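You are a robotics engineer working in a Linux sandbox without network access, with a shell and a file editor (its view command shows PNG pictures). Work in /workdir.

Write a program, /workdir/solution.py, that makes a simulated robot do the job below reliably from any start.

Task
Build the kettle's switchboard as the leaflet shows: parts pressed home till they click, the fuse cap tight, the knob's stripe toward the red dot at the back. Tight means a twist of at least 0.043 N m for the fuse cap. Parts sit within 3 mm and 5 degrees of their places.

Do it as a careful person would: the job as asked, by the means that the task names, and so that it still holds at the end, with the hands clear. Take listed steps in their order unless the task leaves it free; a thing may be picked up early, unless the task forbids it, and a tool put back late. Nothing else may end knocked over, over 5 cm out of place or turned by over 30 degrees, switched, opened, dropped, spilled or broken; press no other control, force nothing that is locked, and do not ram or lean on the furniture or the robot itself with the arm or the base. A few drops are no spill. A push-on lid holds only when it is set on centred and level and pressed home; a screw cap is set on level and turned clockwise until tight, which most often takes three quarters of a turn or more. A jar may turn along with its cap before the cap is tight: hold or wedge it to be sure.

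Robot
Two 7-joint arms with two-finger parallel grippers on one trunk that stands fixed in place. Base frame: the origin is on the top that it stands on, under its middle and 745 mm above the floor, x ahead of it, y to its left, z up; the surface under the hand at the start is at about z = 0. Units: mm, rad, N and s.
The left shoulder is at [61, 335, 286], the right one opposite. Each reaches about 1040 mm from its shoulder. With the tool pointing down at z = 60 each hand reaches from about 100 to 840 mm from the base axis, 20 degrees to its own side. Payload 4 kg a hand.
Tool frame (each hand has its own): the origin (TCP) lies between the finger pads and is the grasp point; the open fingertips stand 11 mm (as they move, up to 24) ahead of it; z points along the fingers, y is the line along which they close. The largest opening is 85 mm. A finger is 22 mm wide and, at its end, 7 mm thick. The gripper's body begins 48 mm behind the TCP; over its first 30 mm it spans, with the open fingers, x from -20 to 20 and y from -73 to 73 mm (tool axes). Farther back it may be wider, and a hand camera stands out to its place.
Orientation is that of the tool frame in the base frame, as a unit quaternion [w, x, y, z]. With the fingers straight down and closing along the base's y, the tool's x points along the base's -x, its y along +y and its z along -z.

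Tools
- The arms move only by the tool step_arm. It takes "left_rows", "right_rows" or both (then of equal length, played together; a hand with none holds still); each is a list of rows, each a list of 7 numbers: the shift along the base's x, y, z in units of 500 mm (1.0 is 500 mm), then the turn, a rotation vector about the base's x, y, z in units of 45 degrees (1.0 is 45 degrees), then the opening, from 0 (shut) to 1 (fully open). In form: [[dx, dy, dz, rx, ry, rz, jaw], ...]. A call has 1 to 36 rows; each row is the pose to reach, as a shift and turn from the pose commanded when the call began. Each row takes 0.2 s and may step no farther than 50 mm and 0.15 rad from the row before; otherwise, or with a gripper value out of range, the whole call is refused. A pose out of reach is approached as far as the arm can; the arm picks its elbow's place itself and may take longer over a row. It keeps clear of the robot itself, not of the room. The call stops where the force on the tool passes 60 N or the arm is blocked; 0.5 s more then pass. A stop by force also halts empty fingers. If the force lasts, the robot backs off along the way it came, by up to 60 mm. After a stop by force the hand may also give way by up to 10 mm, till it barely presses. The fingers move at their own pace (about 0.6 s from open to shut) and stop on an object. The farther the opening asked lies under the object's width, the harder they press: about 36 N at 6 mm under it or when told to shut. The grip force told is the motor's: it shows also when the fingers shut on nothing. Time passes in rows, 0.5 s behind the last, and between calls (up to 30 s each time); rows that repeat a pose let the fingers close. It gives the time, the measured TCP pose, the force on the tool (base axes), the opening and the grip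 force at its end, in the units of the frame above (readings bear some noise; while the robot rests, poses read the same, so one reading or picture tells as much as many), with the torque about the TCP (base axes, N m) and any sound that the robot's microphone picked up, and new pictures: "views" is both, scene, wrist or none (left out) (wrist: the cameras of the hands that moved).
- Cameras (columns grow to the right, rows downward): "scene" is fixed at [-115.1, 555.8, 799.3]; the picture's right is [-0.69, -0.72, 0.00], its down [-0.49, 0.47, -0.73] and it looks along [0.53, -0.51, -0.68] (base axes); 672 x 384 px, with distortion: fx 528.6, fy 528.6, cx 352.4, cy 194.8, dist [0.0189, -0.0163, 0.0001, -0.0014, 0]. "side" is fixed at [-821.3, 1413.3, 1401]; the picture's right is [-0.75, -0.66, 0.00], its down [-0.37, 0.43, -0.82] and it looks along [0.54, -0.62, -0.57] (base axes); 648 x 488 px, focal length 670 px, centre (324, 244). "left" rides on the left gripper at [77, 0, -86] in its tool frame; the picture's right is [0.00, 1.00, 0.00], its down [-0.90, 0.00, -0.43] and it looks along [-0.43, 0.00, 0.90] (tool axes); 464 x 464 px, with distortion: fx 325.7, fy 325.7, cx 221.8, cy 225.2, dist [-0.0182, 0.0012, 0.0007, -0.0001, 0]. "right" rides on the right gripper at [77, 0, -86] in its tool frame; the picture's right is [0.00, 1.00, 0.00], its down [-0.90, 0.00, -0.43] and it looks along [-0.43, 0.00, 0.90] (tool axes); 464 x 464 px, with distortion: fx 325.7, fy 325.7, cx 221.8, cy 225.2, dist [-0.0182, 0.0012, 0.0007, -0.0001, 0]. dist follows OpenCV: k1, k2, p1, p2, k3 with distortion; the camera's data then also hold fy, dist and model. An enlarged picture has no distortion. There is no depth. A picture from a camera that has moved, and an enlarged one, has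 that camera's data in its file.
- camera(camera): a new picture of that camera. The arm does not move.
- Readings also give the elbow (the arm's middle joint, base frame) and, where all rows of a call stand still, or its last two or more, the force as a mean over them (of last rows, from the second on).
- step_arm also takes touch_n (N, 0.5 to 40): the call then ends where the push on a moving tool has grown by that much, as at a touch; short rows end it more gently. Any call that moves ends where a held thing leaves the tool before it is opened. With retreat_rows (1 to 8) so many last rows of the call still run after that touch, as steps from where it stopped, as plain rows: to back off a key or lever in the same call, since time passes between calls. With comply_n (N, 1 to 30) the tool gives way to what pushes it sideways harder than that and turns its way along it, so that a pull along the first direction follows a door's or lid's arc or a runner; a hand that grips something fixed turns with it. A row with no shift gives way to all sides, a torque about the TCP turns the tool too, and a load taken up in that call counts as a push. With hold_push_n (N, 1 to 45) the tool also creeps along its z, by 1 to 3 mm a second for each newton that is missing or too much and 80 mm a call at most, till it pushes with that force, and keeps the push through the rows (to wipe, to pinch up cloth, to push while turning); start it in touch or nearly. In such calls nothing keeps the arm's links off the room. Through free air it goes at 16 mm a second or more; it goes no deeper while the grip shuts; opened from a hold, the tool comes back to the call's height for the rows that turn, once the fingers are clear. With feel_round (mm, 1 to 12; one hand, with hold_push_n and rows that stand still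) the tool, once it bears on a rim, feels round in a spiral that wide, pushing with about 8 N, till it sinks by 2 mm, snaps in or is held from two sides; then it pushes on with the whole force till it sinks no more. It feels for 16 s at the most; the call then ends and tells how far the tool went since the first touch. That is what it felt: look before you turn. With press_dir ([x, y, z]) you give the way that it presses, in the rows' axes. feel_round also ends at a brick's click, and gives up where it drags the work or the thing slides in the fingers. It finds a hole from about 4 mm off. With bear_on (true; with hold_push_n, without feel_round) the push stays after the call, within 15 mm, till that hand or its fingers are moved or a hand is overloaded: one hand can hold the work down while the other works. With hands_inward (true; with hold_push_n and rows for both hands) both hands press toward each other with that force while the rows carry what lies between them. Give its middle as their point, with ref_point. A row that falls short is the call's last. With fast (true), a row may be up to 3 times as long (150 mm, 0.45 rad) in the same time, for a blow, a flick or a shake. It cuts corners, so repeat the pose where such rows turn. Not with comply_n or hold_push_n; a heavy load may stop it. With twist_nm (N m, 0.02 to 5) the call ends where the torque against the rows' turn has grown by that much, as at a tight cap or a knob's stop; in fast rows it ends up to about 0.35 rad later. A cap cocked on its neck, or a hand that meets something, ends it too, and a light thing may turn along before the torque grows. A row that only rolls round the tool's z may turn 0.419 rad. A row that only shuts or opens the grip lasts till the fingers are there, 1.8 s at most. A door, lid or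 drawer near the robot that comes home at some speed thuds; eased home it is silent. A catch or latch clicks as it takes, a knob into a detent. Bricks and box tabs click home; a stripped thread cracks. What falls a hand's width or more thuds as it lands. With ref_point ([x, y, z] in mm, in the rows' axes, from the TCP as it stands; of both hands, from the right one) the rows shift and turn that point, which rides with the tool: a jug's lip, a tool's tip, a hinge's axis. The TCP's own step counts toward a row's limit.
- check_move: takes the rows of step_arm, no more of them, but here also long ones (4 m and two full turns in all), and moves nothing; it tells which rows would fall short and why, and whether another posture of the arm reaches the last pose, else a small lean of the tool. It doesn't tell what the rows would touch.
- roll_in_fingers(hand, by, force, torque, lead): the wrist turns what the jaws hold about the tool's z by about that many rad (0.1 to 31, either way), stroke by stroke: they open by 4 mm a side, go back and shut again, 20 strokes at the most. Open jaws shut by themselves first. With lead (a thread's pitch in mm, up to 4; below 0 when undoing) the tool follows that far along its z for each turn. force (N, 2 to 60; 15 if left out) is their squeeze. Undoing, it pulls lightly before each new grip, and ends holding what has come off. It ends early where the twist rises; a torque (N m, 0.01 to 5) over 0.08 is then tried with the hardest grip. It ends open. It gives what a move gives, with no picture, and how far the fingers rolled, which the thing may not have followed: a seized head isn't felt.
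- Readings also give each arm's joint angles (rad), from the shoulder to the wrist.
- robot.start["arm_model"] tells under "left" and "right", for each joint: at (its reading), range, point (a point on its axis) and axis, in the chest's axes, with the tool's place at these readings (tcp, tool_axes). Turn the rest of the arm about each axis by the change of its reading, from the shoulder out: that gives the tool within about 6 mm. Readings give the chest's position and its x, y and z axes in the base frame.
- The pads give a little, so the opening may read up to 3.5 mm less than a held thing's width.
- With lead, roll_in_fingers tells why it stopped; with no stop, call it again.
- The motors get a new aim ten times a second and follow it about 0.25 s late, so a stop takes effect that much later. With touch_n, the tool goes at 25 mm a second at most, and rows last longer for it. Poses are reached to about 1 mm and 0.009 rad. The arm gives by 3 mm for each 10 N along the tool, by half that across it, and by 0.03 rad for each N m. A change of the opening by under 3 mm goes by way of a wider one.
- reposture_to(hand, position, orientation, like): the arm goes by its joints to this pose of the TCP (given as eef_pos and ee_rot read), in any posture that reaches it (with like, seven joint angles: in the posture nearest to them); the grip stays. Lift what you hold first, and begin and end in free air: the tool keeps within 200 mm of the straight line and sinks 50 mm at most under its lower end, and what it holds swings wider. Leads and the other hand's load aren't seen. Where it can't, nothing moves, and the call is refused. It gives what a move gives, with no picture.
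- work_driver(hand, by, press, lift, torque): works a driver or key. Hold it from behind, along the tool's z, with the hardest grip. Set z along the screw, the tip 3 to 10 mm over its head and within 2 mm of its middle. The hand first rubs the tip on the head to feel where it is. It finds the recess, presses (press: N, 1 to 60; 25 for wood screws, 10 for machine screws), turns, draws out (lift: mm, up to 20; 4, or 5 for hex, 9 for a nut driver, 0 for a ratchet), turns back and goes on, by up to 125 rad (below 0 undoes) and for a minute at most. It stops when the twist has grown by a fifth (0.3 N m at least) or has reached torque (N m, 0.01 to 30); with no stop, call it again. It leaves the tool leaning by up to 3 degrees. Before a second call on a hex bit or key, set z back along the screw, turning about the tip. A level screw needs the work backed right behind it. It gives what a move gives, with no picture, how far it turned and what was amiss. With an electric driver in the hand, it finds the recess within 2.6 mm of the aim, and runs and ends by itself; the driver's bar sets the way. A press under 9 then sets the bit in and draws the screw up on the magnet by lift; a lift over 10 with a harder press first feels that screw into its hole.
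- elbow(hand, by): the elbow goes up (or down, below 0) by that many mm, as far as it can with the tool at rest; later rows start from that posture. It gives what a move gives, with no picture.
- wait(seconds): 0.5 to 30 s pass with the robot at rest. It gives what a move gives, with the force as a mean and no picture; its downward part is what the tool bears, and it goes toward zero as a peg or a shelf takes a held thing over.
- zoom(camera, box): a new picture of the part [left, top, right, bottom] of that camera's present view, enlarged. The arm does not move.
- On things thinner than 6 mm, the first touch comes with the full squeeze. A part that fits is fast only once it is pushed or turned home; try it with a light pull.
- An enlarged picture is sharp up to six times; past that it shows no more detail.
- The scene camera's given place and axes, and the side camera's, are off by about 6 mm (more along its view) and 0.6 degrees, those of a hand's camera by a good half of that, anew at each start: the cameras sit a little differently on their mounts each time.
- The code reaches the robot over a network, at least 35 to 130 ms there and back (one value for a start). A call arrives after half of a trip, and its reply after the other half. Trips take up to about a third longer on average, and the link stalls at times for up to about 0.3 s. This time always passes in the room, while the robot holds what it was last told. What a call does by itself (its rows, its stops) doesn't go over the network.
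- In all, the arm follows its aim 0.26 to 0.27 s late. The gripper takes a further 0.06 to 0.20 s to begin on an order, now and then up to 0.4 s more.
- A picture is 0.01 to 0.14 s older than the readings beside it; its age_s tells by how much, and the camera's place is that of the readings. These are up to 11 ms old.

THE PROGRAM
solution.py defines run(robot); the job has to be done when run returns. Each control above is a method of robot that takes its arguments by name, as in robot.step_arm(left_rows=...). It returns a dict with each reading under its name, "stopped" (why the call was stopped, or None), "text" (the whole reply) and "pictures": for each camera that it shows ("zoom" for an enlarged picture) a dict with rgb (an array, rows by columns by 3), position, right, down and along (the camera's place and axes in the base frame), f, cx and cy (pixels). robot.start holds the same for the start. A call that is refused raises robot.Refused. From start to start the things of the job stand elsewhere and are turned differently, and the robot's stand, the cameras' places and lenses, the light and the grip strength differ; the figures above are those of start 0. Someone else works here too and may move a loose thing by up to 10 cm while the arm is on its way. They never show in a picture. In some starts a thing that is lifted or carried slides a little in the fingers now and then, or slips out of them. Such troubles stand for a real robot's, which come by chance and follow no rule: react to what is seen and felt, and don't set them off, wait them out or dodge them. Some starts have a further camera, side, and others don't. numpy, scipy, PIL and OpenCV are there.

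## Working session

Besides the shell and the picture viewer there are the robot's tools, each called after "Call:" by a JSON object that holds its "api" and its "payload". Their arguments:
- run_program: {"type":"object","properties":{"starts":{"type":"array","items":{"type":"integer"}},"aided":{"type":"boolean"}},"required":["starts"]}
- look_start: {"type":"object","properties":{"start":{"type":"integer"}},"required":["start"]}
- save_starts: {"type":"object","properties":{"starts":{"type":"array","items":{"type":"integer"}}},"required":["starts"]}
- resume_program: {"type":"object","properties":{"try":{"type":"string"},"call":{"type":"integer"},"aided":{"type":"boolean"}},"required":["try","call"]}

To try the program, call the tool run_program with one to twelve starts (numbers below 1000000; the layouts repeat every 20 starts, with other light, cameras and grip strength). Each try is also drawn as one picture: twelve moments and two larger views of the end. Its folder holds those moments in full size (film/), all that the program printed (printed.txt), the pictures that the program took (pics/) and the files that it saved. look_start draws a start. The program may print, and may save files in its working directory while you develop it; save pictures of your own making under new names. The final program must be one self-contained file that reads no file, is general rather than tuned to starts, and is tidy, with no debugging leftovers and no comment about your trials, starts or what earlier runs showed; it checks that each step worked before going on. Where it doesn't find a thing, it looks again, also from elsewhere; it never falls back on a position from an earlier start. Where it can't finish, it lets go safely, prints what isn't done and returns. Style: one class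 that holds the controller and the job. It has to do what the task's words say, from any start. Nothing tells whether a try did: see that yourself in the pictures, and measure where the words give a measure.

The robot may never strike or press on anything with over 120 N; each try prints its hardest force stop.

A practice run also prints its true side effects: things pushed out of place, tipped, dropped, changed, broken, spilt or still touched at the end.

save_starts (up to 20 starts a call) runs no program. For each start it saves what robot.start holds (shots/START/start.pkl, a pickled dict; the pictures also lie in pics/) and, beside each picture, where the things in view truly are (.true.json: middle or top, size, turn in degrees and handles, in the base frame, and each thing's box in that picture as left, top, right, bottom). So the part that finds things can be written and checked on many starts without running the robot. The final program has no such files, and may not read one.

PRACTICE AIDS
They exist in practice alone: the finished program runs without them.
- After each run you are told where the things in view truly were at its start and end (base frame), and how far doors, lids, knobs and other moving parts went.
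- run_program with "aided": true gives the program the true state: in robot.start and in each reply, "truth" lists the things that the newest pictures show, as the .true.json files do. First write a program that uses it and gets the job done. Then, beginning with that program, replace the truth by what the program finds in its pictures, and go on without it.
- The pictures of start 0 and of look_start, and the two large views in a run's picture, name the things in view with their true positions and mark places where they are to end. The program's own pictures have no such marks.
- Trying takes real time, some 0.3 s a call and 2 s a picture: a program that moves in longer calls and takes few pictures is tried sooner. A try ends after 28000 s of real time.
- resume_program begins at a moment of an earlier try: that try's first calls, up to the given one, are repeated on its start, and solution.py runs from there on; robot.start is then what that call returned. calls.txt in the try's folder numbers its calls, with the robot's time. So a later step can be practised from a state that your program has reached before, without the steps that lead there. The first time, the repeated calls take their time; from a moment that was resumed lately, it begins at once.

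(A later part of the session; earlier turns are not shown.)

```bash
cd /workdir; cat src/b_things.py; cat src/c1_pictures.py
```

```text
# ---------------------------------------------------------------- the things of the job
# Each thing's own axes: x along the switchboard, y toward its back, z up.

BOARD_TOP, CASE_TOP = 9.0, 59.0
SLOTS = ((-100.8, 22), (-78.2, 22), (-55.6, 22), (-22.0, 44), (11.6, 22), (45.2, 44), (89.8, 44))
CASE = make_shape([(block(280, 104, -50, -40), "brown"), (block(248, 66, -40, 0), "white")],
                  [(outline(width - 3.4, 34.6, 0, x), EZ, "any") for x, width in SLOTS], spacing=3)
FUSE_STAND, LIGHT_STAND, FRAME_REST = shift(-310, 95), shift(320, 92), shift(0, -85, 10)
BOARD = make_shape([(block(740, 300, -BOARD_TOP, 0), "mat"), (block(28, 28, 0, 12, *FUSE_STAND[:2, 3]), "wood"),
                    (block(48, 40, 0, 18, *LIGHT_STAND[:2, 3]), "any"),
                    *[(block(12, 70, 0, 10, x, FRAME_REST[1, 3]), "wood") for x in (-80, 80)]], spacing=6)
LEAFLET = make_shape([(np.array([(x, y, z) for x in (-210, 210) for y, z in ((0, 0), (124, 265), (128, 263), (6, 0))]),
                       "print")], spacing=8)
LEAFLET_ROOM = np.array([(x, y, z) for x in (-210, 210) for y, z in ((0, 0), (124, 265), (130, 265), (195, 0))])

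ROOM = [block(4000, 4000, -200, -BOARD_TOP), block(4000, 200, -BOARD_TOP, 2000, y=545),
        block(200, 4000, -BOARD_TOP, 2000, x=815)]
TABLE_TOP = np.array([(-610, -420), (695, 425)])
UNSEEN_ROOM = [block(4000, 4000, -200, 110), block(600, 4000, 0, 275, x=750), block(200, 4000, 0, 2000, x=835),
               block(4000, 200, 0, 2000, y=-775)]


def module(width, colour, solids=(), marks=()):
    """A flange on a black body with a brass clip at either end."""
    body = np.vstack([block(width - 6.4, 31.6, 0, 0), block(width - 4, 34, 1.2, 20)])
    clips = [(np.array([(x, side * 17.0, z) for x, z in ((-3.1, 3), (3.1, 3), (3.1, 12), (-3.1, 12))]), side * EY, "any")
             for side in (-1, 1)]
    return make_shape([(body, "black"), (block(width, 40, 20, 31), colour), *solids], [*clips, *marks])


def rocker(colour):
    return [(np.vstack([block(17, 0, 31, 32.4), block(17, 0, 31, 34, y=y)]), colour) for y in (-16, 16)]


def holes(*places):
    return [(ring(diameter, 31, x, y, 16), EZ, "any") for diameter, x, y in places]


def dial():
    ticks = [(apply(turn(EZ, angle), outline(0.6, 3.1, 31, 0, 16)), EZ, None) for angle in range(30, 360, 30)]
    return [(ring(5, 31, 0, 16.6, 12), EZ, "red"), *ticks]


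def rounded_box(width, depth, low, high, radius):
    inset = [(0, 1, 1), (1, 0, 1), (1, 1, 0), (0.3, 0.3, 1), (0.3, 1, 0.3), (1, 0.3, 0.3)]
    return np.vstack([block(width - 2 * radius * i, depth - 2 * radius * k, low + radius * n, high - radius * n)
                      for i, k, n in inset])


def make_part(name, shape, seat, band, entry, release, press, folds=2, is_round=False, weight_at=None):
    """
    seat: its place in the case's axes; band: the heights between which it is gripped;
    entry, release: how far over its seat it meets its guide, and where it may be let go;
    press: the opening and height of the fingertips that press it home; folds: how many turns of it fit (0: any).
    """
    return SimpleNamespace(name=name, shape=shape, seat=seat, band=band, entry=entry, release=release, press=press,
                           folds=folds, is_round=is_round, weight_at=np.array([0, 0, weight_at or shape.middle[2]]))


def slot_part(name, slot, shape, top=31.0, folds=2):
    return make_part(name, shape, shift(SLOTS[slot][0], 0, -20), (20, 31), 20, (8, 11.5), (22, top), folds, weight_at=17)


PARTS = {part.name: part for part in (
    slot_part("fuse holder", 0, module(22, "black", [(lathe((11.4, 31), (11.4, 37), (10.6, 38)), "black")],
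                                       [(ring(8, 38, sides=16), EZ, None)])),
    slot_part("pilot lamp", 1, module(22, "orange", [(block(16, 30, 31, 33), "orange")]), 33),
    slot_part("red switch", 2, module(22, "red", rocker("red")), 33.7),
    slot_part("three-pin socket", 3, module(44, "white", marks=holes((7.4, 0, 11), (5.5, -9.5, -8), (5.5, 9.5, -8))), folds=1),
    slot_part("white switch", 4, module(22, "white", rocker("white")), 33.7),
    slot_part("two-pin socket", 5, module(44, "grey", marks=holes((5.9, -9.5, 0), (5.9, 9.5, 0)))),
    slot_part("timer unit", 6, module(44, "white", [(lathe((6, 31), (6, 40.5), (4, 42), sides=12), "steel")], dial()), folds=1),
    make_part("cover frame", make_shape([*[(block(246, 9.4, 0, 9, y=y), "gold") for y in (-25.3, 25.3)],
                                         *[(block(10.4, 41.2, 0, 9, x=x), "gold") for x in (-117.8, 117.8)]], spacing=3),
              shift(), (0, 9), 11, (3,), (45, 9)),
    make_part("fuse", make_shape([(lathe((6, 0), (6, 35), sides=16), "steel")], spacing=1),
              shift(SLOTS[0][0], 0, -6.7), (0, 35), 24.7, (4, 9), None, 0, True),
    make_part("fuse cap", make_shape([(lathe((19.6, 0), (19.3, 21)), "black")], [(ring(12.6, 0), -EZ, None)]),
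              shift(SLOTS[0][0], 0, 11), (0, 21), 17.3, (3,), None, 0, True),
    make_part("timer knob", make_shape([(lathe((25.3, 0), (23.5, 17)), "black")],
                                       [(outline(2.6, 11, 17, 0, 5.6), EZ, "white"), (ring(6.4, 0, sides=12), -EZ, None)]),
              shift(SLOTS[6][0], 0, 11.3), (0, 17), 10.7, (2.5,), (0, 17), 1, True),
    make_part("night light", make_shape([(rounded_box(38, 34, 16, 38, 3), "green"),
                                         (lathe((27, 38), (26, 42), (21.5, 46), (12, 49), (3, 50)), "white"),
                                         *[(lathe((2.4, 0), (4.2, 2), (4.2, 16), x=x, sides=8), "any") for x in (-9.5, 9.5)]]),
              shift(SLOTS[5][0], 0, -5), (16, 38), 16, (7,), (0, 50), weight_at=29))}


def assembly(names):
    """The case with these parts in their places, as one shape."""
    solids, marks = list(CASE.solids), list(CASE.marks)
    for part in map(PARTS.get, names):
        solids += [(apply(part.seat, points), colour) for points, colour in part.shape.solids
                   if apply(part.seat, points)[:, 2].max() > 0.5]
        marks += [(apply(part.seat, points), normal, colour) for points, normal, colour in part.shape.marks
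                  if normal[2] > 0.5]
    return make_shape(solids, marks, spacing=3)
# ---------------------------------------------------------------- pictures

def make_view(picture, hand, tcp, mount):
    """A hand camera's picture, with the tool's pose and the camera's."""
    u, _, vt = np.linalg.svd(np.c_[picture["right"], picture["down"], picture["along"]])
    tool = pose(u @ vt @ CAMERA_IN_TOOL[:3, :3].T, tcp)
    rgb = np.ascontiguousarray(picture["rgb"])
    tone = cv2.GaussianBlur(rgb.astype(np.float32), (0, 0), 0.8)
    return SimpleNamespace(rgb=rgb, tone=tone, hand=hand, tool=tool, T=tool @ mount, f=float(picture["f"]),
                           centre=np.array([picture["cx"], picture["cy"]], float), size=np.array(rgb.shape[1::-1]),
                           robot_depth=np.full(rgb.shape[:2], 1e4, np.float32))


def project(view, points):
    local = (np.asarray(points, float) - view.T[:3, 3]) @ view.T[:3, :3]
    depth = np.maximum(local[..., 2:], 1.0)
    return view.centre + view.f * local[..., :2] / depth, depth[..., 0]


def sight_lines(view, pixels):
    pixels = np.asarray(pixels, float)
    local = np.concatenate([(pixels - view.centre) / view.f, np.ones(pixels.shape[:-1] + (1,))], -1)
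    return unit(local @ view.T[:3, :3].T)


def on_level(view, pixels, z):
    rays = sight_lines(view, pixels)
    return view.T[:3, 3] + rays * ((z - view.T[2, 3]) / np.minimum(rays[..., 2:], -0.05))


def in_picture(view, pixels, margin=2):
    return ((pixels >= margin) & (pixels <= view.size - 1 - margin)).all(-1)


def sample(image, pixels):
    grid = np.ascontiguousarray(pixels, np.float32).reshape(len(pixels), -1, 2)
    values = cv2.remap(image, grid, None, cv2.INTER_LINEAR, borderMode=cv2.BORDER_REPLICATE)
    return values.reshape(pixels.shape[:-1] + image.shape[2:])


def mask_robot(view, spheres):
    """Note for each pixel how near the camera the robot's own body is."""
    view.robot_depth[max(0, int(view.centre[1] + 0.58 * view.f)):] = 0
    local = (spheres[:, :3] - view.T[:3, 3]) @ view.T[:3, :3]
    for centre, radius in sorted(zip(local, spheres[:, 3] * 1.06 + 0.8), key=lambda item: -item[0][2]):
        distance = np.linalg.norm(centre)
        if distance > 1.2 * radius:
            side = unit(np.cross(centre, EX + 0.3 * EY))
            rim = centre + ring(2 * radius * distance / np.sqrt(distance ** 2 - radius ** 2), 0, sides=12)[:, :2] @ [
                side, np.cross(unit(centre), side)]
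            if rim[:, 2].min() > 5:
                pixels = np.clip(view.centre + view.f * rim[:, :2] / rim[:, 2:], -2e4, 2e4)
                cv2.fillConvexPoly(view.robot_depth, np.round(pixels).astype(np.int32), float(centre[2] - radius))


def in_sight(view, points, screens=()):
    pixels, depth = project(view, points)
    column, row = np.clip(np.round(pixels), 0, view.size - 1).astype(int).T
    return (in_picture(view, pixels, 3) & (depth < view.robot_depth[row, column])
            & ~hidden(points, view.T[:3, 3], screens, 0.0))


def facing_edges(shape, eye):
    """The edge samples that show from the eye (in the shape's axes), and how plain each should be."""
    rays = eye - shape.points
    first, second = (rays * shape.first).sum(1) > 0, (rays * shape.second).sum(1) > 0
    index = np.flatnonzero(np.where(shape.rounded, first ^ second, first | second))
    index = index[~hidden(shape.points[index], eye, shape.planes)]
    return index, np.where((first ^ second)[index] | shape.mark[index], 1.0, 0.4)


def seen_edges(shape, T, view, screens=()):
    index, plain = facing_edges(shape, apply(inverse(T), view.T[:3, 3]))
    keep = in_sight(view, apply(T, shape.points[index]), screens)
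    return index[keep], plain[keep]


def match_edges(shape, T, view, index, reach):
    """Look across each predicted edge, up to reach mm, for the likeliest edge in the picture."""
    world = apply(T, shape.points[index])
    pixels, depth = project(view, world)
    along = project(view, world + 0.1 * shape.tangents[index] @ T[:3, :3].T)[0] - pixels
    scale = view.f / np.median(depth)
    weight = shape.length[index] * np.minimum(1, np.linalg.norm(along, axis=1) / (0.1 * scale))
    along = unit(along)
    across = along[:, ::-1] * (-1, 1)
    span = int(np.ceil(reach * scale)) + 2
    steps = np.arange(-span - 1, span + 2)
    grid = (pixels[:, None, None] + steps[:, None, None] * across[:, None, None]
            + np.array([-1.5, 0, 1.5])[:, None] * along[:, None, None])
    tone = sample(view.tone, grid)
    profile = tone.mean(2)
    slope = np.linalg.norm(profile[:, 2:] - profile[:, :-2], axis=2) / 2
    drift = np.linalg.norm(tone[:, 1:-1, 2] - tone[:, 1:-1, 0], axis=2) / 3
    inner = slope[:, 1:-1]
    peak = (inner >= slope[:, :-2]) & (inner > slope[:, 2:]) & (drift[:, 1:-1] < 0.7 * inner)
    contrast = inner ** 2 * 64 / (profile[:, 2:-2].mean(2) + 6)
    strength = peak * contrast / (contrast + 25)
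    best = (strength * np.exp(-0.5 * (steps[2:-2] / (0.6 * span)) ** 2)).argmax(1)
    rows = np.arange(len(best))
    before, at, after = (slope[rows, best + k] for k in range(3))
    offset = steps[2:-2][best] + np.clip(0.5 * (before - after) / np.minimum(before - 2 * at + after, -1e-6), -0.5, 0.5)
    return SimpleNamespace(world=world, pixels=pixels, across=across, offset=offset, depth=depth, scale=scale,
                           strength=strength[rows, best], weight=weight, index=index)


FREE, LEVEL = (0.02,) * 6, (30, 30, 0.02, 0.02, 0.02, 30)


def fit_pose(shape, T, views, reaches=(3, 2, 1.2, 0.8, 0.5), stiffness=FREE, screens=(), axes=np.eye(3), start=None):
    """Move a shape till its edges lie on those in the views; stiffness holds back its turn and shift in these axes."""
    start = T if start is None else start
    spring = np.kron(np.eye(2), axes) * np.array(stiffness, float) * (20, 20, 20, 1, 1, 1)
    spring = spring @ spring.T
    for reach in reaches:
        middle = apply(T, shape.middle)
        slopes, errors, weights = [], [], []
        for view in views:
            index, plain = seen_edges(shape, T, view, screens)
            if len(index) > 2:
                m = match_edges(shape, T, view, index, reach)
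                slant = ((m.pixels - view.centre) * m.across).sum(1) / view.f
                push = np.c_[m.across, -slant] @ view.T[:3, :3].T
                slopes.append(np.c_[np.cross(m.world - middle, push), push])
                errors.append(m.offset * m.depth / view.f)
                weights.append(m.strength * m.weight * np.sqrt(plain) * min(1, m.scale / 4))
        if not slopes:
            break
        J, error, weight = np.vstack(slopes), np.concatenate(errors), np.concatenate(weights)
        gone = np.r_[rotvec(T[:3, :3] @ start[:3, :3].T), middle - apply(start, shape.middle)]
        step = np.zeros(6)
        for width in (0.6, 0.4, 0.25, 0.2):
            w = weight / (1 + ((error - J @ step) / (width * reach)) ** 2) ** 2
            step = np.linalg.solve(J.T @ (J * w[:, None]) + spring + np.diag((40, 40, 40, 0.1, 0.1, 0.1)),
                                   J.T @ (w * error) - spring @ gone)
        T = about(middle, twist(step)) @ T
    return T


def edge_support(shape, T, views, tolerance=0.35, screens=()):
    """The share of the predicted edges that the views confirm, and the length that was looked at."""
    found = total = 0.0
    for view in views:
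        index, plain = seen_edges(shape, T, view, screens)
        if len(index) > 2:
            m = match_edges(shape, T, view, index, tolerance)
            width = max(tolerance * m.scale, 0.8)
            found += (m.weight * plain * m.strength * np.exp(-0.5 * (m.offset / width) ** 2)).sum()
            total += (m.weight * plain).sum()
    return found / (total + 1e-6), total


def best_fit(shape, guesses, views, reaches, stiffness=FREE, screens=()):
    """Of the fits from several guesses the one that the views confirm best, and how well."""
    fits = [fit_pose(shape, T, views, reaches[:3], stiffness, screens) for T in guesses]
    T = max(fits, key=lambda T: edge_support(shape, T, views, reaches[2], screens)[0])
    T = fit_pose(shape, T, views, reaches[2:], stiffness, screens)
    return T, edge_support(shape, T, views, reaches[-1], screens)[0]


def around(T, step):
    return [shift(step * i, step * k) @ T for i, k in ((0, 0), (1, 1), (1, -1), (-1, 1), (-1, -1))]


def calibrate(views, mounts, case):
    """The cameras' mounts and the pose of the case that agree with all these views of it."""
    seen = []
    for view in views:
        T, support = best_fit(CASE, around(case, 5), [view], (8, 5, 3, 2, 1.2, 0.8, 0.6), (8, 8, 0.1, 0.02, 0.02, 0.1))
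        index, plain = seen_edges(CASE, T, view)
        if support > 0.3 and len(index) > 100:
            seen.append((view, match_edges(CASE, T, view, index, 0.6), np.sqrt(plain)))

    def unpack(p):
        return ({hand: mounts[hand] @ twist(p[6 * i:6 * i + 6] / (100, 100, 100, 1, 1, 1)) for i, hand in enumerate(HANDS)},
                case @ shift(*p[12:14]) @ turn(EZ, p[14]))

    def errors(p):
        new_mounts, new_case = unpack(p)
        parts = [0.02 * p]
        for view, m, plain in seen:
            moved = SimpleNamespace(T=view.tool @ new_mounts[view.hand], f=view.f, centre=view.centre)
            miss = ((project(moved, apply(new_case, CASE.points[m.index]))[0] - m.pixels) * m.across).sum(1) - m.offset
            parts.append(miss / m.scale * plain * np.sqrt(m.strength * m.weight / 3))
        return np.concatenate(parts)

    rough = least_squares(errors, np.zeros(15)).x
    return *unpack(least_squares(errors, rough, loss="soft_l1", f_scale=0.2).x), [view.hand for view, _, _ in seen]
```

```bash
cd /workdir; cat src/c2_find.py
```

```text
# ---------------------------------------------------------------- finding things by their colours and edges

# colour: share, then the means and the spreads of log red / green, log green / blue and log brightness, against the mat's
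PALETTE = {
    "black": ((.35, .28, -.14, -.15, .03, .04, .35), (.25, .09, .07, -1.45, .1, .08, .3), (.2, .5, .32, -1.15, .08, .13, .28),
              (.2, .28, -.01, -1.05, .08, .07, .4)),
    "white": ((.7, .28, -.13, .95, .03, .04, .16), (.15, .29, -.07, .65, .03, .04, .2), (.15, .3, 0, .05, .07, .07, .45)),
    "grey": ((.8, .255, -.16, .5, .025, .035, .2), (.2, .26, -.05, -.35, .08, .07, .4)),
    "red": ((.4, 1.37, -.03, -.14, .12, .05, .2), (.3, 1.05, -.12, .27, .15, .04, .2), (.2, 1.4, .14, -.75, .25, .1, .25),
            (.1, .65, -.16, .65, .2, .04, .2)),
    "orange": ((.4, .78, .64, .17, .06, .17, .3), (.4, .85, 1.17, 0, .05, .33, .3), (.15, .64, .25, .55, .07, .14, .15),
               (.05, .4, -.1, .9, .1, .1, .15)),
    "green": ((.45, -.11, .32, .2, .04, .06, .22), (.35, -.09, .4, -.26, .09, .07, .25), (.2, 0, .2, .36, .07, .08, .28)),
    "steel": ((.5, .31, 0, 0, .05, .06, .35), (.4, .29, -.08, .5, .04, .05, .35), (.1, .15, 0, .1, .08, .05, .3)),
    "gold": ((.45, .43, .38, .43, .025, .08, .18), (.25, .39, .22, .6, .025, .09, .18), (.2, .42, .53, -.5, .07, .15, .25),
             (.1, .31, .03, .7, .05, .2, .4)),
    "brown": ((.4, .65, .4, -.7, .04, .09, .33), (.35, .59, .23, -.4, .05, .08, .25), (.25, .48, .03, .06, .06, .08, .26)),
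    "mat": ((.85, 0, 0, 0, .03, .03, .18), (.15, .01, .03, -.42, .035, .035, .2)),
    "wood": ((.45, .49, .25, .33, .03, .05, .16), (.35, .46, .19, .52, .03, .06, .16), (.15, .52, .3, .05, .035, .045, .24),
             (.05, .53, .32, -.35, .04, .05, .2), (.04, .15, .08, .05, .08, .04, .25), (.04, .33, .15, .15, .08, .05, .3))}
SHADES = (np.arange(-0.4, 1.9, 0.02), np.arange(-0.5, 1.7, 0.025), np.arange(-2.0, 1.5, 0.1))
VIEW_DIRECTIONS = spread_directions(150)


def colour_table():
    """How well each colour explains each shade, from 0 to 1; and how surely the shade is that of a part."""
    density = np.zeros((len(COLOURS), *map(len, SHADES)), np.float32)
    for colour, lumps in PALETTE.items():
        for share, *lump in lumps:
            bells = [np.exp(-0.5 * ((axis - mean) / spread) ** 2) / spread for axis, mean, spread in zip(SHADES, lump, lump[3:])]
            density[COLOURS.index(colour)] += share * np.einsum("i,j,k->ijk", *bells)
    density = density.reshape(len(COLOURS), -1)
    parts, ground = density[:COLOURS.index("gold")].max(0), density[COLOURS.index("mat"):].max(0)
    fits = (density + 0.01) / (density + 0.03 + np.maximum(0.03 * density.max(0), 0.4 * (ground - density)))
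    mat, wood = fits[COLOURS.index("mat")].copy(), fits[COLOURS.index("wood")]
    fits[COLOURS.index("mat")], fits[COLOURS.index("print")] = (1 + mat - wood) / 2, 0.8 - 0.8 * np.maximum(mat, wood)
    fits[COLOURS.index("any")] = 0.6
    return fits, parts / (parts + 3 * ground + 0.1)


FITS, FOREGROUND = colour_table()


def mat_colour(view):
    pixels = view.tone[view.robot_depth > 500]
    red, green, blue = pixels.T
    pixels = pixels[(green > 1.04 * red) & (green > 1.1 * blue) & (green > 25)]
    return np.median(pixels, 0) if len(pixels) > 8000 else None


def read_shades(view, mat):
    logs = np.log(view.tone + 6) - np.log(mat + 6).astype(np.float32)
    features = (logs[..., 0] - logs[..., 1], logs[..., 1] - logs[..., 2], logs.mean(2))
    view.shade = np.ravel_multi_index([np.round((feature - axis[0]) / (axis[1] - axis[0])).astype(int)
                                       for feature, axis in zip(features, SHADES)], [*map(len, SHADES)], mode="clip").astype(np.int32)
    view.unexplained = view.robot_depth > 5000


def silhouette(view, points, grow):
    """The pixels that a convex solid, grown by so many mm, covers."""
    mask = np.zeros(view.shade.shape, np.uint8)
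    pixels, depth = project(view, points)
    hull = cv2.convexHull(np.clip(np.round(pixels), -2e4, 2e4).astype(np.int32))
    cv2.fillConvexPoly(mask, hull, 1)
    cv2.polylines(mask, [hull], True, 1, int(np.clip(2 * grow * view.f / np.median(depth), 1, 80)))
    return mask > 0


def explain(view, things, grow=2.5):
    """Mark the pixels that the robot and the known things (by name: shape and pose) account for."""
    view.unexplained = cv2.erode((view.robot_depth > 5000).astype(np.uint8), np.ones((5, 5))) > 0
    for name, (shape, T) in things.items():
        if in_picture(view, project(view, apply(T, shape.points))[0], -60).any() or name in ("case", "leaflet"):
            pieces = {"leaflet": [(LEAFLET_ROOM, "any")], "board": [piece for piece in shape.solids if piece[1] == "any"],
                      "case": shape.solids + [(points, "any") for points, _, _ in shape.marks]}.get(name, shape.solids)
            for points, colour in pieces:
                covered = silhouette(view, apply(T, points), grow)
                if name == "case" and colour != "any":
                    covered[covered] = FITS[COLOURS.index(colour)][view.shade[covered]] > 0.2
                view.unexplained &= ~covered


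def find_spots(view, board, level=20.0):
    """Patches in a part's colours that nothing known explains: their place, size and area in each colour."""
    scale = view.f / np.linalg.norm(on_level(view, view.size / 2, level) - view.T[:3, 3])
    brush = np.ones((max(3, 2 * int(1.5 * scale) + 1),) * 2, np.uint8)
    mask = ((FOREGROUND[view.shade] > 0.5) & view.unexplained).astype(np.uint8)
    mask = cv2.morphologyEx(cv2.morphologyEx(mask, cv2.MORPH_OPEN, brush), cv2.MORPH_CLOSE, brush)
    count, labels = cv2.connectedComponents(mask)
    spots = []
    for label in range(1, count):
        rows, columns = np.nonzero(labels == label)
        places = on_level(view, np.c_[columns, rows], level)
        middle = on_level(view, (columns.mean(), rows.mean()), level)
        pixel_area = (project(view, middle)[1] / view.f) ** 2
        size = 2 * np.linalg.norm(places - middle, axis=1).max()
        on_board = apply(inverse(board), middle)[:2]
        if len(rows) * pixel_area > 50 and size < 190 and (TABLE_TOP[0] < on_board).all() and (on_board < TABLE_TOP[1]).all():
            areas = (FITS[:, view.shade[rows, columns]] > 0.6).sum(1) * pixel_area
            spots.append(SimpleNamespace(point=middle, size=size, view=view, area=len(rows) * pixel_area, areas=areas,
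                                         ray=unit(middle - view.T[:3, 3])))
    return spots


def height_map(things):
    """The height of whatever lies under a place, in cells of 3 mm."""
    heights = np.zeros((500, 700), np.float32)
    solids = [apply(T, points) for name, (shape, T) in things.items() if name != "leaflet" for points, _ in shape.solids]
    for points in sorted(solids, key=lambda points: points[:, 2].max()):
        hull = cv2.convexHull(np.round(points[:, 1::-1] / 3 + (350, 100)).astype(np.int32))
        cv2.fillConvexPoly(heights, hull, float(points[:, 2].max()))
    return cv2.erode(heights, np.ones((2, 2)))


def lift_needed(shape, poses, heights):
    """How far each of the poses has to rise to rest on what lies under it."""
    points = np.vstack([shape.corners[::1 + len(shape.corners) // 40], shape.skin[::1 + len(shape.skin) // 60]])
    world = points @ poses[:, :3, :3].transpose(0, 2, 1) + poses[:, None, :3, 3]
    cells = np.clip(np.round(world[..., :2] / 3 + (100, 350)).astype(int), 0, np.array(heights.shape) - 1)
    return (heights[cells[..., 0], cells[..., 1]] - world[..., 2]).max(1)


def colour_scores(shape, poses, views, samples=150):
    """For each pose the area that shows the right colour less the area that does not, and the area looked at."""
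    if shape.shown is None:
        shape.shown = np.array([~hidden(shape.skin, shape.middle + 400 * direction, shape.planes) for direction in VIEW_DIRECTIONS])
    step = max(1, len(shape.skin) // (2 * samples))
    score, looked_at = np.zeros((2, len(poses)))
    for view in views:
        local = (inverse(view.T) @ poses).astype(np.float32)
        towards = unit(-np.einsum("nij,ni->nj", local[:, :3, :3], local[:, :3, 3]) - shape.middle)
        weight = np.maximum(0, towards @ shape.normals[::step].T) * shape.shown[:, ::step][(towards @ VIEW_DIRECTIONS.T).argmax(1)]
        which, index = np.nonzero(weight)
        points = (shape.skin[::step].astype(np.float32) @ local[:, :3, :3].transpose(0, 2, 1) + local[:, None, :3, 3])[which, index]
        pixels = view.centre + 0.5 + view.f * points[:, :2] / np.maximum(points[:, 2:], 1)
        column, row = np.clip(pixels, 0, view.size - 1).astype(int).T
        area = weight[which, index] * shape.area[::step][index] * step * in_picture(view, pixels) * view.unexplained[row, column]
        score += np.bincount(which, area * (2 * FITS[shape.colour[::step][index], view.shade[row, column]] - 1), len(poses))
        looked_at += np.bincount(which, area, len(poses))
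    return score, looked_at


def climb(shape, poses, views, steps, settle, samples=150):
    """Shake the poses by the given (keep, tries, turn, shift) steps and keep for each what scores best."""
    random = np.random.default_rng(0)
    scores = colour_scores(shape, poses, views, samples)[0]
    for keep, tries, turn_by, shift_by in steps:
        poses = poses[np.argsort(-scores)[:keep]]
        shaken = np.repeat(poses, tries, 0)
        noise = random.normal(size=(len(shaken), 6)) * np.r_[np.radians(turn_by), shift_by]
        noise[::tries] = 0
        middles = shaken[:, :3, :3] @ shape.middle + shaken[:, :3, 3] + noise[:, 3:]
        shaken[:, :3, :3] = Rotation.from_rotvec(noise[:, :3]).as_matrix() @ shaken[:, :3, :3]
        shaken[:, :3, 3] = middles - shaken[:, :3, :3] @ shape.middle
        shaken = settle(shaken)
        table = colour_scores(shape, shaken, views, samples)[0].reshape(-1, tries)
        poses, scores = shaken[np.arange(len(table)) * tries + table.argmax(1)], table.max(1)
    return poses[np.argsort(-scores)]


def find_level(shape, guess, spread, views, screens=()):
    """A large thing that stands level within (mm, mm, degrees) of a guess: its pose and how well its edges fit."""
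    offsets = np.random.default_rng(0).uniform(-1, 1, (600, 3)) * spread
    poses = np.array([guess] + [shift(x, y) @ guess @ turn(EZ, yaw) for x, y, yaw in offsets])
    steps = [(keep, 12, (0, 0, size / 4), (size, size, 0)) for keep, size in ((20, 16), (10, 10), (6, 6), (4, 4), (3, 3), (3, 2))]
    poses = climb(shape, poses, views, steps, lambda poses: poses, 1000)
    return best_fit(shape, around(poses[0], 5), views, (10, 6, 4, 3, 2, 1.5), LEVEL, screens)


def judge(part, T, views, screens):
    colour, area = (float(value[0]) for value in colour_scores(part.shape, T[None], views, 1000))
    support, length = edge_support(part.shape, T, views, 0.5, screens)
    return SimpleNamespace(part=part, T=T, support=support, colour=colour / (area + 1e-6), area=area,
                           score=colour + 12 * length * (support - 0.2))


def lookalikes(part, T):
    """Poses in which the part has much the same outline."""
    turns = [turn(EZ, angle) for angle in (range(0, 360, 20) if part.is_round else (0, 90, 180, 270))]
    if part.folds != 1:
        turns = turns[:1 if part.is_round else 2]
    if part.name in ("fuse cap", "timer knob", "fuse holder"):
        turns += [turn(EY, 180) @ R for R in turns]
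    return [T @ about(part.shape.middle, R) for R in turns]


def refine(part, T, views, heights, screens, reaches=(4, 2.5, 1.5, 1, 0.7)):
    """Fit a lying or standing part's edges; one that stands about upright on something flat is set right on it."""
    spin = T @ pose(None, -T[:3, 3] @ T[:3, :3])
    loose = np.array((0.15, 0.15, 5 if part.folds == 0 else 0.15, 0.05, 0.05, 0.05))
    found = judge(part, fit_pose(part.shape, T, views, reaches, loose, screens, spin[:3, :3]), views, screens)
    if tilt(found.T) < 14:
        middle = apply(found.T, part.shape.middle)
        upright = about(middle, leaning(found.T[:3, 2], EZ)) @ found.T
        lift = lift_needed(part.shape, upright[None], heights)[0]
        if abs(lift) < 10:
            ray = middle - views[-1].T[:3, 3]
            upright = shift(*ray * lift / min(ray[2], -50)) @ upright
            level = judge(part, fit_pose(part.shape, upright, views, reaches[1:], LEVEL, screens), views, screens)
            found = max(found, level, key=lambda fit: fit.score + 0.06 * abs(fit.score) * (fit is level))
    return found


def recognise(part, spots, views, heights, screens):
    """The pose of a part that explains these patches best, with its scores."""
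    shape = part.shape
    ups = np.vstack([EZ, -EZ, EX, -EX, EY, -EY, spread_directions(60)])
    if part.folds != 1:
        ups = ups[(ups[:, 0] >= 0) & ((np.abs(ups[:, 1]) < 0.3) | (not part.is_round))]
    turns = np.array([turn(EZ, yaw) @ leaning(up, EZ) for up in ups for yaw in range(0, 360, 18)])

    def settle(poses):
        poses[:, 2, 3] += lift_needed(shape, poses, heights)
        return poses

    spot = max(spots, key=lambda spot: spot.area)
    poses = turns.copy()
    poses[:, :3, 3] = spot.point - poses[:, :3, :3] @ shape.middle
    poses[:, :3, 3] += lift_needed(shape, poses, heights)[:, None] * spot.ray / spot.ray[2]
    wide = max(4.0, (spot.size - np.linalg.norm(shape.size)) / 2)
    steps = [(150, 6, (3, 3, 5), (wide, wide, 0)), (50, 10, (5, 5, 5), (4, 4, 0)), (30, 10, (4, 4, 4), (2, 2, 0)),
             (20, 12, (3, 3, 3), (1.2, 1.2, 0))]
    guesses = []
    for T in climb(shape, settle(poses), views, steps, settle):
        if len(guesses) < 4 and all(angle_between(T[2, :3], other[2, :3]) > 15 for other in guesses):
            guesses.append(T)
    found = max((refine(part, T, views, heights, screens) for T in guesses), key=lambda fit: fit.score)
    return best_lookalike(found, views, heights, screens)


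def best_lookalike(found, views, heights, screens):
    part = found.part
    poses = lookalikes(part, found.T)[1:]
    if part.is_round:
        poses = sorted(poses, key=lambda T: -judge(part, T, views, screens).score)[:2]
    return max([found, *(refine(part, T, views, heights, screens, (3, 2, 1.2, 0.7)) for T in poses)], key=lambda fit: fit.score)


def could_be(part, spots):
    """Whether the patches show enough of the part's main colour."""
    colour = {"night light": "green", "fuse": "steel"}.get(part.name) or part.shape.solids[-1 if part.is_round else 1][1]
    return any(spot.areas[COLOURS.index(colour)] > min(0.15 * spot.area, 200) for spot in spots)
```

```bash
cd /workdir; cat src/d_arm.py; cat src/y1_control.py
```

```text
# ---------------------------------------------------------------- arm kinematics

HANDS = ("left", "right")
DOWN = pose(np.diag([-1.0, 1.0, -1.0]))
CAMERA_PLACE = np.array([77.0, 0.0, -86.0])
CAMERA_IN_TOOL = pose(np.array([[0, 1, 0], [-0.9027, 0, -0.4303], [-0.4303, 0, 0.9027]]).T, CAMERA_PLACE)
ELBOW_UP = np.array([0.0, 0.5, 0.0, 1.7, 0.0, 0.9, 0.0])


def other_hand(hand):
    return HANDS[1 - HANDS.index(hand)]


def make_arm(model, chest):
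    return SimpleNamespace(at=np.array(model["at"]), limits=np.array(model["range"]).T,
                           points=apply(chest, model["point"]), axes=unit(np.array(model["axis"]) @ chest[:3, :3].T),
                           tool=chest @ pose(np.array(model["tool_axes"]).T, model["tcp"]))


def forward(arm, Q):
    """Joint places, joint axes and tool poses for rows of joint angles."""
    R, t = np.tile(np.eye(3), (len(Q), 1, 1)), np.zeros((len(Q), 3))
    places, axes = [], []
    for point, axis, angle in zip(arm.points, arm.axes, (Q - arm.at).T):
        places.append(R @ point + t)
        axes.append(R @ axis)
        K = np.cross(np.eye(3), axis)
        R = R @ (np.eye(3) + np.sin(angle)[:, None, None] * K + (1 - np.cos(angle))[:, None, None] * (K @ K))
        t = places[-1] - R @ point
    tools = np.tile(np.eye(4), (len(Q), 1, 1))
    tools[:, :3, :3], tools[:, :3, 3] = R @ arm.tool[:3, :3], R @ arm.tool[:3, 3] + t
    return np.stack(places, 1), np.stack(axes, 1), tools


def discomfort(arm, Q):
    """A cost, with its slope, for joints near their ends and for an elbow that leans aside."""
    room = np.array([0.5, 0.4, 0.5, 0.12, 0.5, 0.35, 0.5])
    over = (np.maximum(0, Q - arm.limits[1] + room) - np.maximum(0, arm.limits[0] + room - Q)) / room
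    lean = np.array([0.02, 0, 0.3, 0, 0.03, 0, 0.02])
    return (over ** 2 + lean * Q ** 2).sum(1), 2 * (over / room + lean * Q)


def solve_joints(arm, targets, Q, rounds=30):
    """Joint angles for the tool poses, starting from Q, and which of the poses were reached."""
    Q = np.array(Q, float)
    for left in range(rounds, -1, -1):
        places, axes, tools = forward(arm, Q)
        error = np.c_[(targets[:, :3, 3] - tools[:, :3, 3]) / 300,
                      Rotation.from_matrix(targets[:, :3, :3] @ tools[:, :3, :3].transpose(0, 2, 1)).as_rotvec()]
        if not left:
            return Q, np.linalg.norm(error, axis=1) < 0.006
        J = np.concatenate([np.cross(axes, tools[:, None, :3, 3] - places) / 300, axes], 2)
        back = J @ np.linalg.inv(J.transpose(0, 2, 1) @ J + 1e-3 * np.eye(6))
        ease = -np.clip(0.15 * discomfort(arm, Q)[1], -0.25, 0.25) * (left > 4)
        step = ease + np.einsum("nij,nj->ni", back, error - np.einsum("nij,ni->nj", J, ease))
        step /= np.maximum(1, np.abs(step).max(1, keepdims=True) / 0.5)
        Q = np.clip(Q + step, arm.limits[0] + 0.02, arm.limits[1] - 0.02)


def seed_postures(arm, target):
    """Elbow-up postures that face the target's wrist, with several twists of elbow and wrist."""
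    reach = target[:3, 3] - 300 * target[:3, 2] - arm.points[1]
    facing = np.arctan2(reach[1], reach[0]) * np.sign(arm.axes[0, 2])
    seeds = [ELBOW_UP + (facing + swing, 0, swing * 1.3, 0, wrist, bend, roll)
             for swing, wrist, bend in ((0, 0, 0), (0, 0, -1.7), (0.7, 1.3, 0), (-0.7, -1.3, 0), (0, 1.3, -1.7), (0, -1.3, -1.7))
             for roll in (-1.6, 1.6)]
    return np.clip(seeds, *arm.limits)


def best_postures(arm, targets):
    """For each tool pose the postures that reach it with their discomfort, the easiest first."""
    seeds = np.array([seed_postures(arm, T) for T in targets])
    Q, reached = solve_joints(arm, np.repeat(np.array(targets), seeds.shape[1], 0), seeds.reshape(-1, 7))
    cost = np.where(reached, discomfort(arm, Q)[0], np.inf).reshape(seeds.shape[:2])
    return [[(c[i], q[i]) for i in np.argsort(c) if np.isfinite(c[i])] for c, q in zip(cost, Q.reshape(seeds.shape))]


def glide(A, B, roll_turns=0, stride=45.0):
    """Tool poses from A to B, a row apart: the tool leans over directly and rolls about itself on the way."""
    lean = np.cross(A[:3, 2], B[:3, 2])
    lean = unit(lean) * np.radians(angle_between(A[:3, 2], B[:3, 2]))
    rest = (twist([*lean, 0, 0, 0]) @ A)[:3, :3].T @ B[:3, :3]
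    roll = np.arctan2(rest[1, 0], rest[0, 0]) + 2 * np.pi * roll_turns
    way = B[:3, 3] - A[:3, 3]
    count = int(max(np.linalg.norm(way) / stride, np.hypot(np.linalg.norm(lean), roll) / 0.14)) + 1
    return [pose((twist([*lean * t, 0, 0, 0]) @ A @ turn(EZ, np.degrees(roll) * t))[:3, :3], A[:3, 3] + way * t)
            for t in np.arange(1, count + 1) / count]


def through(poses, roll_turns=0, stride=45.0):
    """Rows along the poses; the extra turns are made on the leg that turns most."""
    legs = [(A, B) for A, B in zip(poses, poses[1:]) if max(gap(A, B)) > 0.01] or [(poses[0], poses[-1])]
    widest = np.argmax([gap(A, B)[1] for A, B in legs])
    return [T for i, (A, B) in enumerate(legs) for T in glide(A, B, roll_turns * (i == widest), stride)]


def track(arm, path, q):
    """The joint angles along a path that begins near the posture q, or None where the arm cannot follow."""
    Q = [q]
    for T in path:
        found, reached = solve_joints(arm, T[None], Q[-1][None], 7)
        if not reached[0] or np.abs(found[0] - Q[-1]).max() > 0.6:
            return None
        Q.append(found[0])
    return np.array(Q[1:])


def alike(arm, first, second):
    """Whether two postures hold the elbow and the wrist in much the same way."""
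    elbows = forward(arm, np.array([first, second]))[0][:, 3]
    return np.linalg.norm(elbows[0] - elbows[1]) < 160 and np.abs(first - second)[4:].max() < 1.2


def raised(T, level):
    return shift(z=max(0.0, level - T[2, 3])) @ T


def detour(A, B):
    """A pose half way between two, drawn in to where the arms have most room."""
    path = glide(A, B, stride=10)
    T = path[len(path) // 2].copy()
    T[0, 3] = 330
    return T


def upright_tool(x, y, z, yaw=180.0, lean=0.0):
    return shift(x, y, z) @ turn(EZ, yaw) @ turn(EY, lean) @ DOWN


def camera_over(x, y, z, yaw=180.0, lean=0.0):
    """The tool pose that puts its camera at this place."""
    return upright_tool(x, y, z, yaw, lean) @ shift(*-CAMERA_PLACE)


# ---------------------------------------------------------------- the robot as spheres (x, y, z, radius) among solids

def tip_depth(opening):
    return float(np.interp(opening, (0, 10, 25, 40, 50, 60, 70, 85), (24.2, 24.4, 23.9, 22.5, 21, 18.9, 16.4, 11)))


def chain(a, b, radius, count):
    return np.c_[np.linspace(a, b, count), np.full(count, float(radius))]


PALM = np.array([(0, -18, -70, 21), (0, 18, -70, 21), (0, -26, -88, 22), (0, 26, -88, 22), (-20, 0, -106, 22),
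                 (20, 0, -106, 22), (0, 0, -118, 41), (0, 0, -150, 43), (0, 0, -190, 46), (0, 0, -230, 46),
                 (0, 0, -270, 50), (0, 0, -305, 55), (-46, -10, -98, 16), (-46, 10, -98, 16), (-46, -10, -118, 16),
                 (-46, 10, -118, 16), (83, 0, -102, 24), (55, 0, -116, 12), (62, -25, -160, 24), (62, 25, -160, 24)], float)
MAST = np.vstack([chain((0, 0, 15), (0, 0, 75), 47, 3), chain((55, 0, 105), (-100, 0, 105), 32, 6),
                  chain((0, 0, 130), (-170, 0, 780), 24, 18), [(-140, 0, 880, 90)]])


def hand_spheres(opening):
    y, z = opening / 2, tip_depth(opening)
    crank = 0.8 * (1 - opening / 85) - 0.12
    knuckle, link = np.array([0, y + 25.7, z - 51]), np.array([0, 30.6 + 31.7 * np.cos(crank), -83.5 + 31.7 * np.sin(crank)])
    finger = [chain((x, y + 3.3, z - 3.3), (x, y + 3.3, z - 34), 3.3, 6) for x in (-7.7, 0, 7.7)]
    finger += [chain((x, y + 8, z - 10), (x, y + 8, z - 34), 4.5, 4) for x in (-3.5, 3.5)]
    for x in (-8, 8):
        finger += [chain((x, y + 8, z - 43), knuckle + (x, 0, 0), 7, 3), chain(knuckle + (x, 0, -8), link + (x, 0, 0), 8, 3),
                   chain((1.5 * x, y + 7, z - 46), (1.5 * x, 13, -77), 7.5, 4)[:3]]
    finger = np.vstack(finger)
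    return np.vstack([finger, finger * (1, -1, 1, 1), PALM])


def carried(tools, spheres):
    """The spheres as each of the poses carries them."""
    tools = np.asarray(tools)
    centres = spheres[:, :3] @ np.swapaxes(tools[..., :3, :3], -1, -2) + tools[..., None, :3, 3]
    return np.concatenate([centres, np.broadcast_to(spheres[:, 3:], centres.shape[:-1] + (1,))], -1)


def link_spheres(arm, Q):
    """Upper arm and forearm for rows of joint angles."""
    places = forward(arm, np.atleast_2d(Q))[0]
    centres = np.concatenate([np.linspace(places[:, 1], places[:, 3], 8, axis=1),
                              np.linspace(places[:, 3], places[:, 5], 6, axis=1)[:, 1:]], 1)
    radii = np.array([60, 58, 54, 52, 50, 50, 56, 60, 54, 48, 46, 46, 52.0])
    return np.concatenate([centres, np.broadcast_to(radii[:, None], centres.shape[:2] + (1,))], -1)


def column_spheres(arm):
    x, y = arm.points[0, :2]
    return np.vstack([chain((x, y, 10), (x, y, 220), 48, 8), [(x, y, 286, 62)]])


def clearance(spheres, solids=(), others=None):
    """For each set of spheres the least gap to the solids (planes, corners) and to other spheres."""
    spheres = np.asarray(spheres, np.float32)
    flat = spheres.reshape(-1, 4)
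    low, high = flat[:, :3] - flat[:, 3:] - 40, flat[:, :3] + flat[:, 3:] + 40
    gaps = np.full(len(flat), 40, np.float32)
    for planes, corners in solids:
        near = np.flatnonzero(((high > corners.min(0)) & (low < corners.max(0))).all(1))
        gaps[near] = np.minimum(gaps[near], (flat[near, :3] @ planes[:, :3].T + planes[:, 3]).max(1) - flat[near, 3])
    if others is not None:
        for x, y, z, radius in others[((others[:, :3] + others[:, 3:] > low.min(0))
                                       & (others[:, :3] - others[:, 3:] < high.max(0))).all(1)].astype(np.float32):
            gaps = np.minimum(gaps, np.sqrt((flat[:, 0] - x) ** 2 + (flat[:, 1] - y) ** 2 + (flat[:, 2] - z) ** 2) - flat[:, 3] - radius)
    return gaps.reshape(spheres.shape[:-1]).min(-1)


def solid(points, T=np.eye(4)):
    corners = apply(T, points)
    return planes_of(corners).astype(np.float32), corners
# ---------------------------------------------------------------- the controller and the job

class Builder:
    """Drives the two arms and builds the switchboard."""

    def __init__(self, robot):
        self.robot, self.reply = robot, robot.start
        chest = pose(np.array(robot.start["chest axes"]).T, robot.start["chest position"])
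        self.arms = {hand: make_arm(robot.start["arm_model"][hand], chest) for hand in HANDS}
        self.lenses = {hand: robot.start["pictures"][hand] for hand in HANDS}
        self.aim = {hand: self.measured(hand) for hand in HANDS}
        self.opening = dict.fromkeys(HANDS, 85.0)
        self.mount = dict.fromkeys(HANDS, CAMERA_IN_TOOL)
        self.held = None
        self.board = self.case = self.leaflet = None
        self.loose, self.built, self.sounds = {}, [], []

    # ------------------------------------------------------------ readings and plain moves

    def order(self, control, **arguments):
        """Call one of the robot's controls; True when it ran to its end."""
        self.reply = getattr(self.robot, control)(**arguments)
        for line in re.findall(r"heard: (.*)", self.reply["text"]):
            self.sounds += re.findall(r"snap|click|pop|crack|thud", line)
        return not self.reply["stopped"] and "out of reach" not in self.reply["text"]

    def measured(self, hand):
        w, x, y, z = self.reply[hand + "_ee_rot"]
        return pose(Rotation.from_quat([x, y, z, w]).as_matrix(), self.reply[hand + "_eef_pos"])

    def joints(self, hand):
        return np.array(self.reply[hand + "_joint angles"], float)

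    def width(self, hand):
        return float(self.reply[hand + "_width"])

    def follow(self, hand, path, **options):
        """Play the tool poses as rows; True when they ran to their end."""
        for first in range(0, len(path), 20):
            start, leg = self.aim[hand], path[first:first + 20]
            rows = [[*(T[:3, 3] - start[:3, 3]) / 500, *rotvec(T @ inverse(start)) / (np.pi / 4), self.opening[hand] / 85]
                    for T in leg]
            arrived = self.order("step_arm", **{hand + "_rows": np.array(rows).tolist()}, **options)
            self.aim[hand] = leg[-1] if arrived else self.measured(hand)
            if not arrived:
                return False
        return True

    def move(self, hand, goal, stride=45.0, rest=0, **options):
        return self.follow(hand, glide(self.aim[hand], goal, stride=stride) + [goal] * rest, **options)

    def move_exactly(self, hand, goal, stride=45.0, rest=0, **options):
        """Move so that the reading, which stays a little off the commanded pose, comes to the goal."""
        aim, now = self.aim[hand], self.measured(hand)
        corrected = pose((aim @ inverse(now) @ goal)[:3, :3], goal[:3, 3] + aim[:3, 3] - now[:3, 3])
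        return self.move(hand, corrected, stride, rest, **options)

    def grip(self, hand, opening):
        self.opening[hand] = float(np.clip(opening, 0, 85))
        return self.follow(hand, [self.aim[hand]])

    def swing(self, hand, goal, posture):
        x, y, z, w = Rotation.from_matrix(goal[:3, :3]).as_quat().tolist()
        arrived = self.order("reposture_to", hand=hand, position=goal[:3, 3].tolist(), orientation=[w, x, y, z],
                             like=posture.tolist())
        self.aim[hand] = goal if arrived else self.measured(hand)
        return arrived

    # ------------------------------------------------------------ getting about

    def things(self):
        """Everything that stands on the table, by name: its shape and pose."""
        things = {name: (PARTS[name].shape, T) for name, T in self.loose.items()}
        things.update({name: (PARTS[name].shape, self.case @ PARTS[name].seat) for name in self.built})
        fixed = {"board": (BOARD, self.board), "case": (CASE, self.case), "leaflet": (LEAFLET, self.leaflet)}
        return {**things, **{name: thing for name, thing in fixed.items() if thing[1] is not None}}

    def obstacles(self, but=()):
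        if self.board is None or self.leaflet is None:
            return [solid(points) for points in UNSEEN_ROOM]
        return [solid(LEAFLET_ROOM, self.leaflet), *[solid(points, self.board) for points in ROOM],
                *[solid(points, T) for name, (shape, T) in self.things().items() if name not in but
                  for points, _ in shape.solids]]

    def arm_spheres(self, hand):
        return np.vstack([link_spheres(self.arms[hand], self.joints(hand))[0],
                          carried(self.measured(hand), np.vstack([PALM, chain((0, -30, -20), (0, 30, -20), 45, 2)]))])

    def trunk_spheres(self):
        return np.vstack([MAST, *map(column_spheres, self.arms.values())])

    def tool_spheres(self, hand):
        """The hand with what it holds, in the tool's axes."""
        spheres = hand_spheres(max(self.opening[hand], min(self.width(hand), 85)))
        if self.held and self.held.hand == hand:
            points = apply(self.held.T, self.held.part.shape.points[::5])
            spheres = np.vstack([spheres, np.c_[points, np.zeros(len(points))]])
        return spheres

    def room_for_links(self, hand, Q, solids, bystander):
        links = link_spheres(self.arms[hand], Q)
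        others = np.vstack([MAST, column_spheres(self.arms[other_hand(hand)]), bystander])
        return np.minimum(clearance(links[:, 2:], solids, others),
                          clearance(links[:, -3:], (), column_spheres(self.arms[hand])))

    def find_way(self, hand, goal, posture):
        """A clear way to a pose: rows, then a swing of the joints where rows would strain the arm, then rows again."""
        start, now, arm = self.aim[hand], self.joints(hand), self.arms[hand]
        solids, bystander = self.obstacles(), self.arm_spheres(other_hand(hand))
        spheres, others = self.tool_spheres(hand), np.vstack([self.trunk_spheres(), bystander])

        def room(tools, Q=None):
            if Q is None:
                return clearance(carried(tools, spheres), solids, others)
            return self.room_for_links(hand, Q, solids, bystander)

        def is_clear(tools, Q=None, margin=14):
            ends = room([start, goal], None if Q is None else np.array([now, posture]))
            away = np.linalg.norm(np.array(tools)[:, None, :3, 3] - [start[:3, 3], goal[:3, 3]], axis=2)
            return (room(tools, Q) > np.minimum(margin, (ends + 0.15 * np.maximum(0, away - 30)).min(1)) - 1).all()

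        strain = discomfort(arm, np.array([now, posture]))[0]
        levels = [0, *(z for z in (130, 170, 230, 300, 380, 440) if z > min(start[2, 3], goal[2, 3]))]
        for level, middle in itertools.product(levels, (False, True)):
            A, B = raised(start, level), raised(goal, level)
            corners = [start, A, *([detour(A, B)] if middle else []), B, goal]
            for turns in (0, -1, 1) if gap(start, goal)[1] > 70 and not middle else (0,):
                path = through(corners, turns)
                Q = track(arm, path, now) if is_clear(through(corners, turns, 15)) else None
                if (Q is not None and alike(arm, Q[-1], posture) and is_clear(path, Q)
                        and discomfort(arm, Q)[0].max() < strain.max() + 0.4):
                    return path, None, []
            if middle or min(A[2, 3], B[2, 3]) < 125:
                continue
            up, down = through([start, A]), through([B, goal])
            rising, sinking = track(arm, up, now), track(arm, through([goal, B]), posture)
            if rising is not None and sinking is not None and is_clear(up + down):
                Q = np.linspace(rising[-1], sinking[-1], 30)
                tools = forward(arm, Q)[2]
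                stray = np.linalg.norm(tools[:, :3, 3] - np.linspace(A[:3, 3], B[:3, 3], 30), axis=1).max()
                direct = stray < 170 and tools[:, 2, 3].min() > min(A[2, 3], B[2, 3]) - 40
                if (direct or level >= 380) and is_clear(tools, margin=25) and is_clear(tools, Q, 20):
                    return up if level > start[2, 3] else [], (B, sinking[-1]), down if level > goal[2, 3] else []
        return None

    def travel(self, hand, goal, posture=None):
        """Bring the hand to a pose; True when it got there."""
        postures = [q for _, q in best_postures(self.arms[hand], [goal])[0][:1]] if posture is None else [posture]
        way = self.find_way(hand, goal, postures[0]) if postures else None
        if way is None:
            return False
        before, swing, after = way
        try:
            return self.follow(hand, before) and (not swing or self.swing(hand, *swing)) and self.follow(hand, after)
        except self.robot.Refused:
            return False

    # ------------------------------------------------------------ looking

    def look(self, hand, point=None, size=None):
        """A picture by the hand's camera: all that it sees, or so many mm around a point."""
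        lens = self.lenses[hand]
        full = np.array(lens["rgb"].shape[1::-1])
        box = [0, 0, *full]
        if point is not None:
            local = apply(inverse(self.measured(hand) @ self.mount[hand]), point)
            depth = max(local[2], 30)
            half = np.clip(size / 2 * lens["f"] / depth, full.min() / 12 + 1, full.min() / 2)
            middle = np.clip((lens["cx"], lens["cy"]) + lens["f"] * local[:2] / depth, half, full - half)
            box = [*np.round(middle - half), *np.minimum(np.round(middle - half) + round(2 * half), full)]
        picture = self.robot.zoom(camera=hand, box=[int(side) for side in box])["pictures"]["zoom"]
        view = make_view(picture, hand, self.measured(hand)[:3, 3], self.mount[hand])
        fingers = hand_spheres(min(self.width(hand), 85))
        mask_robot(view, np.vstack([carried(view.tool, fingers[fingers[:, 2] > -95]), self.trunk_spheres(),
                                    self.arm_spheres(other_hand(hand))]))
        return view
```

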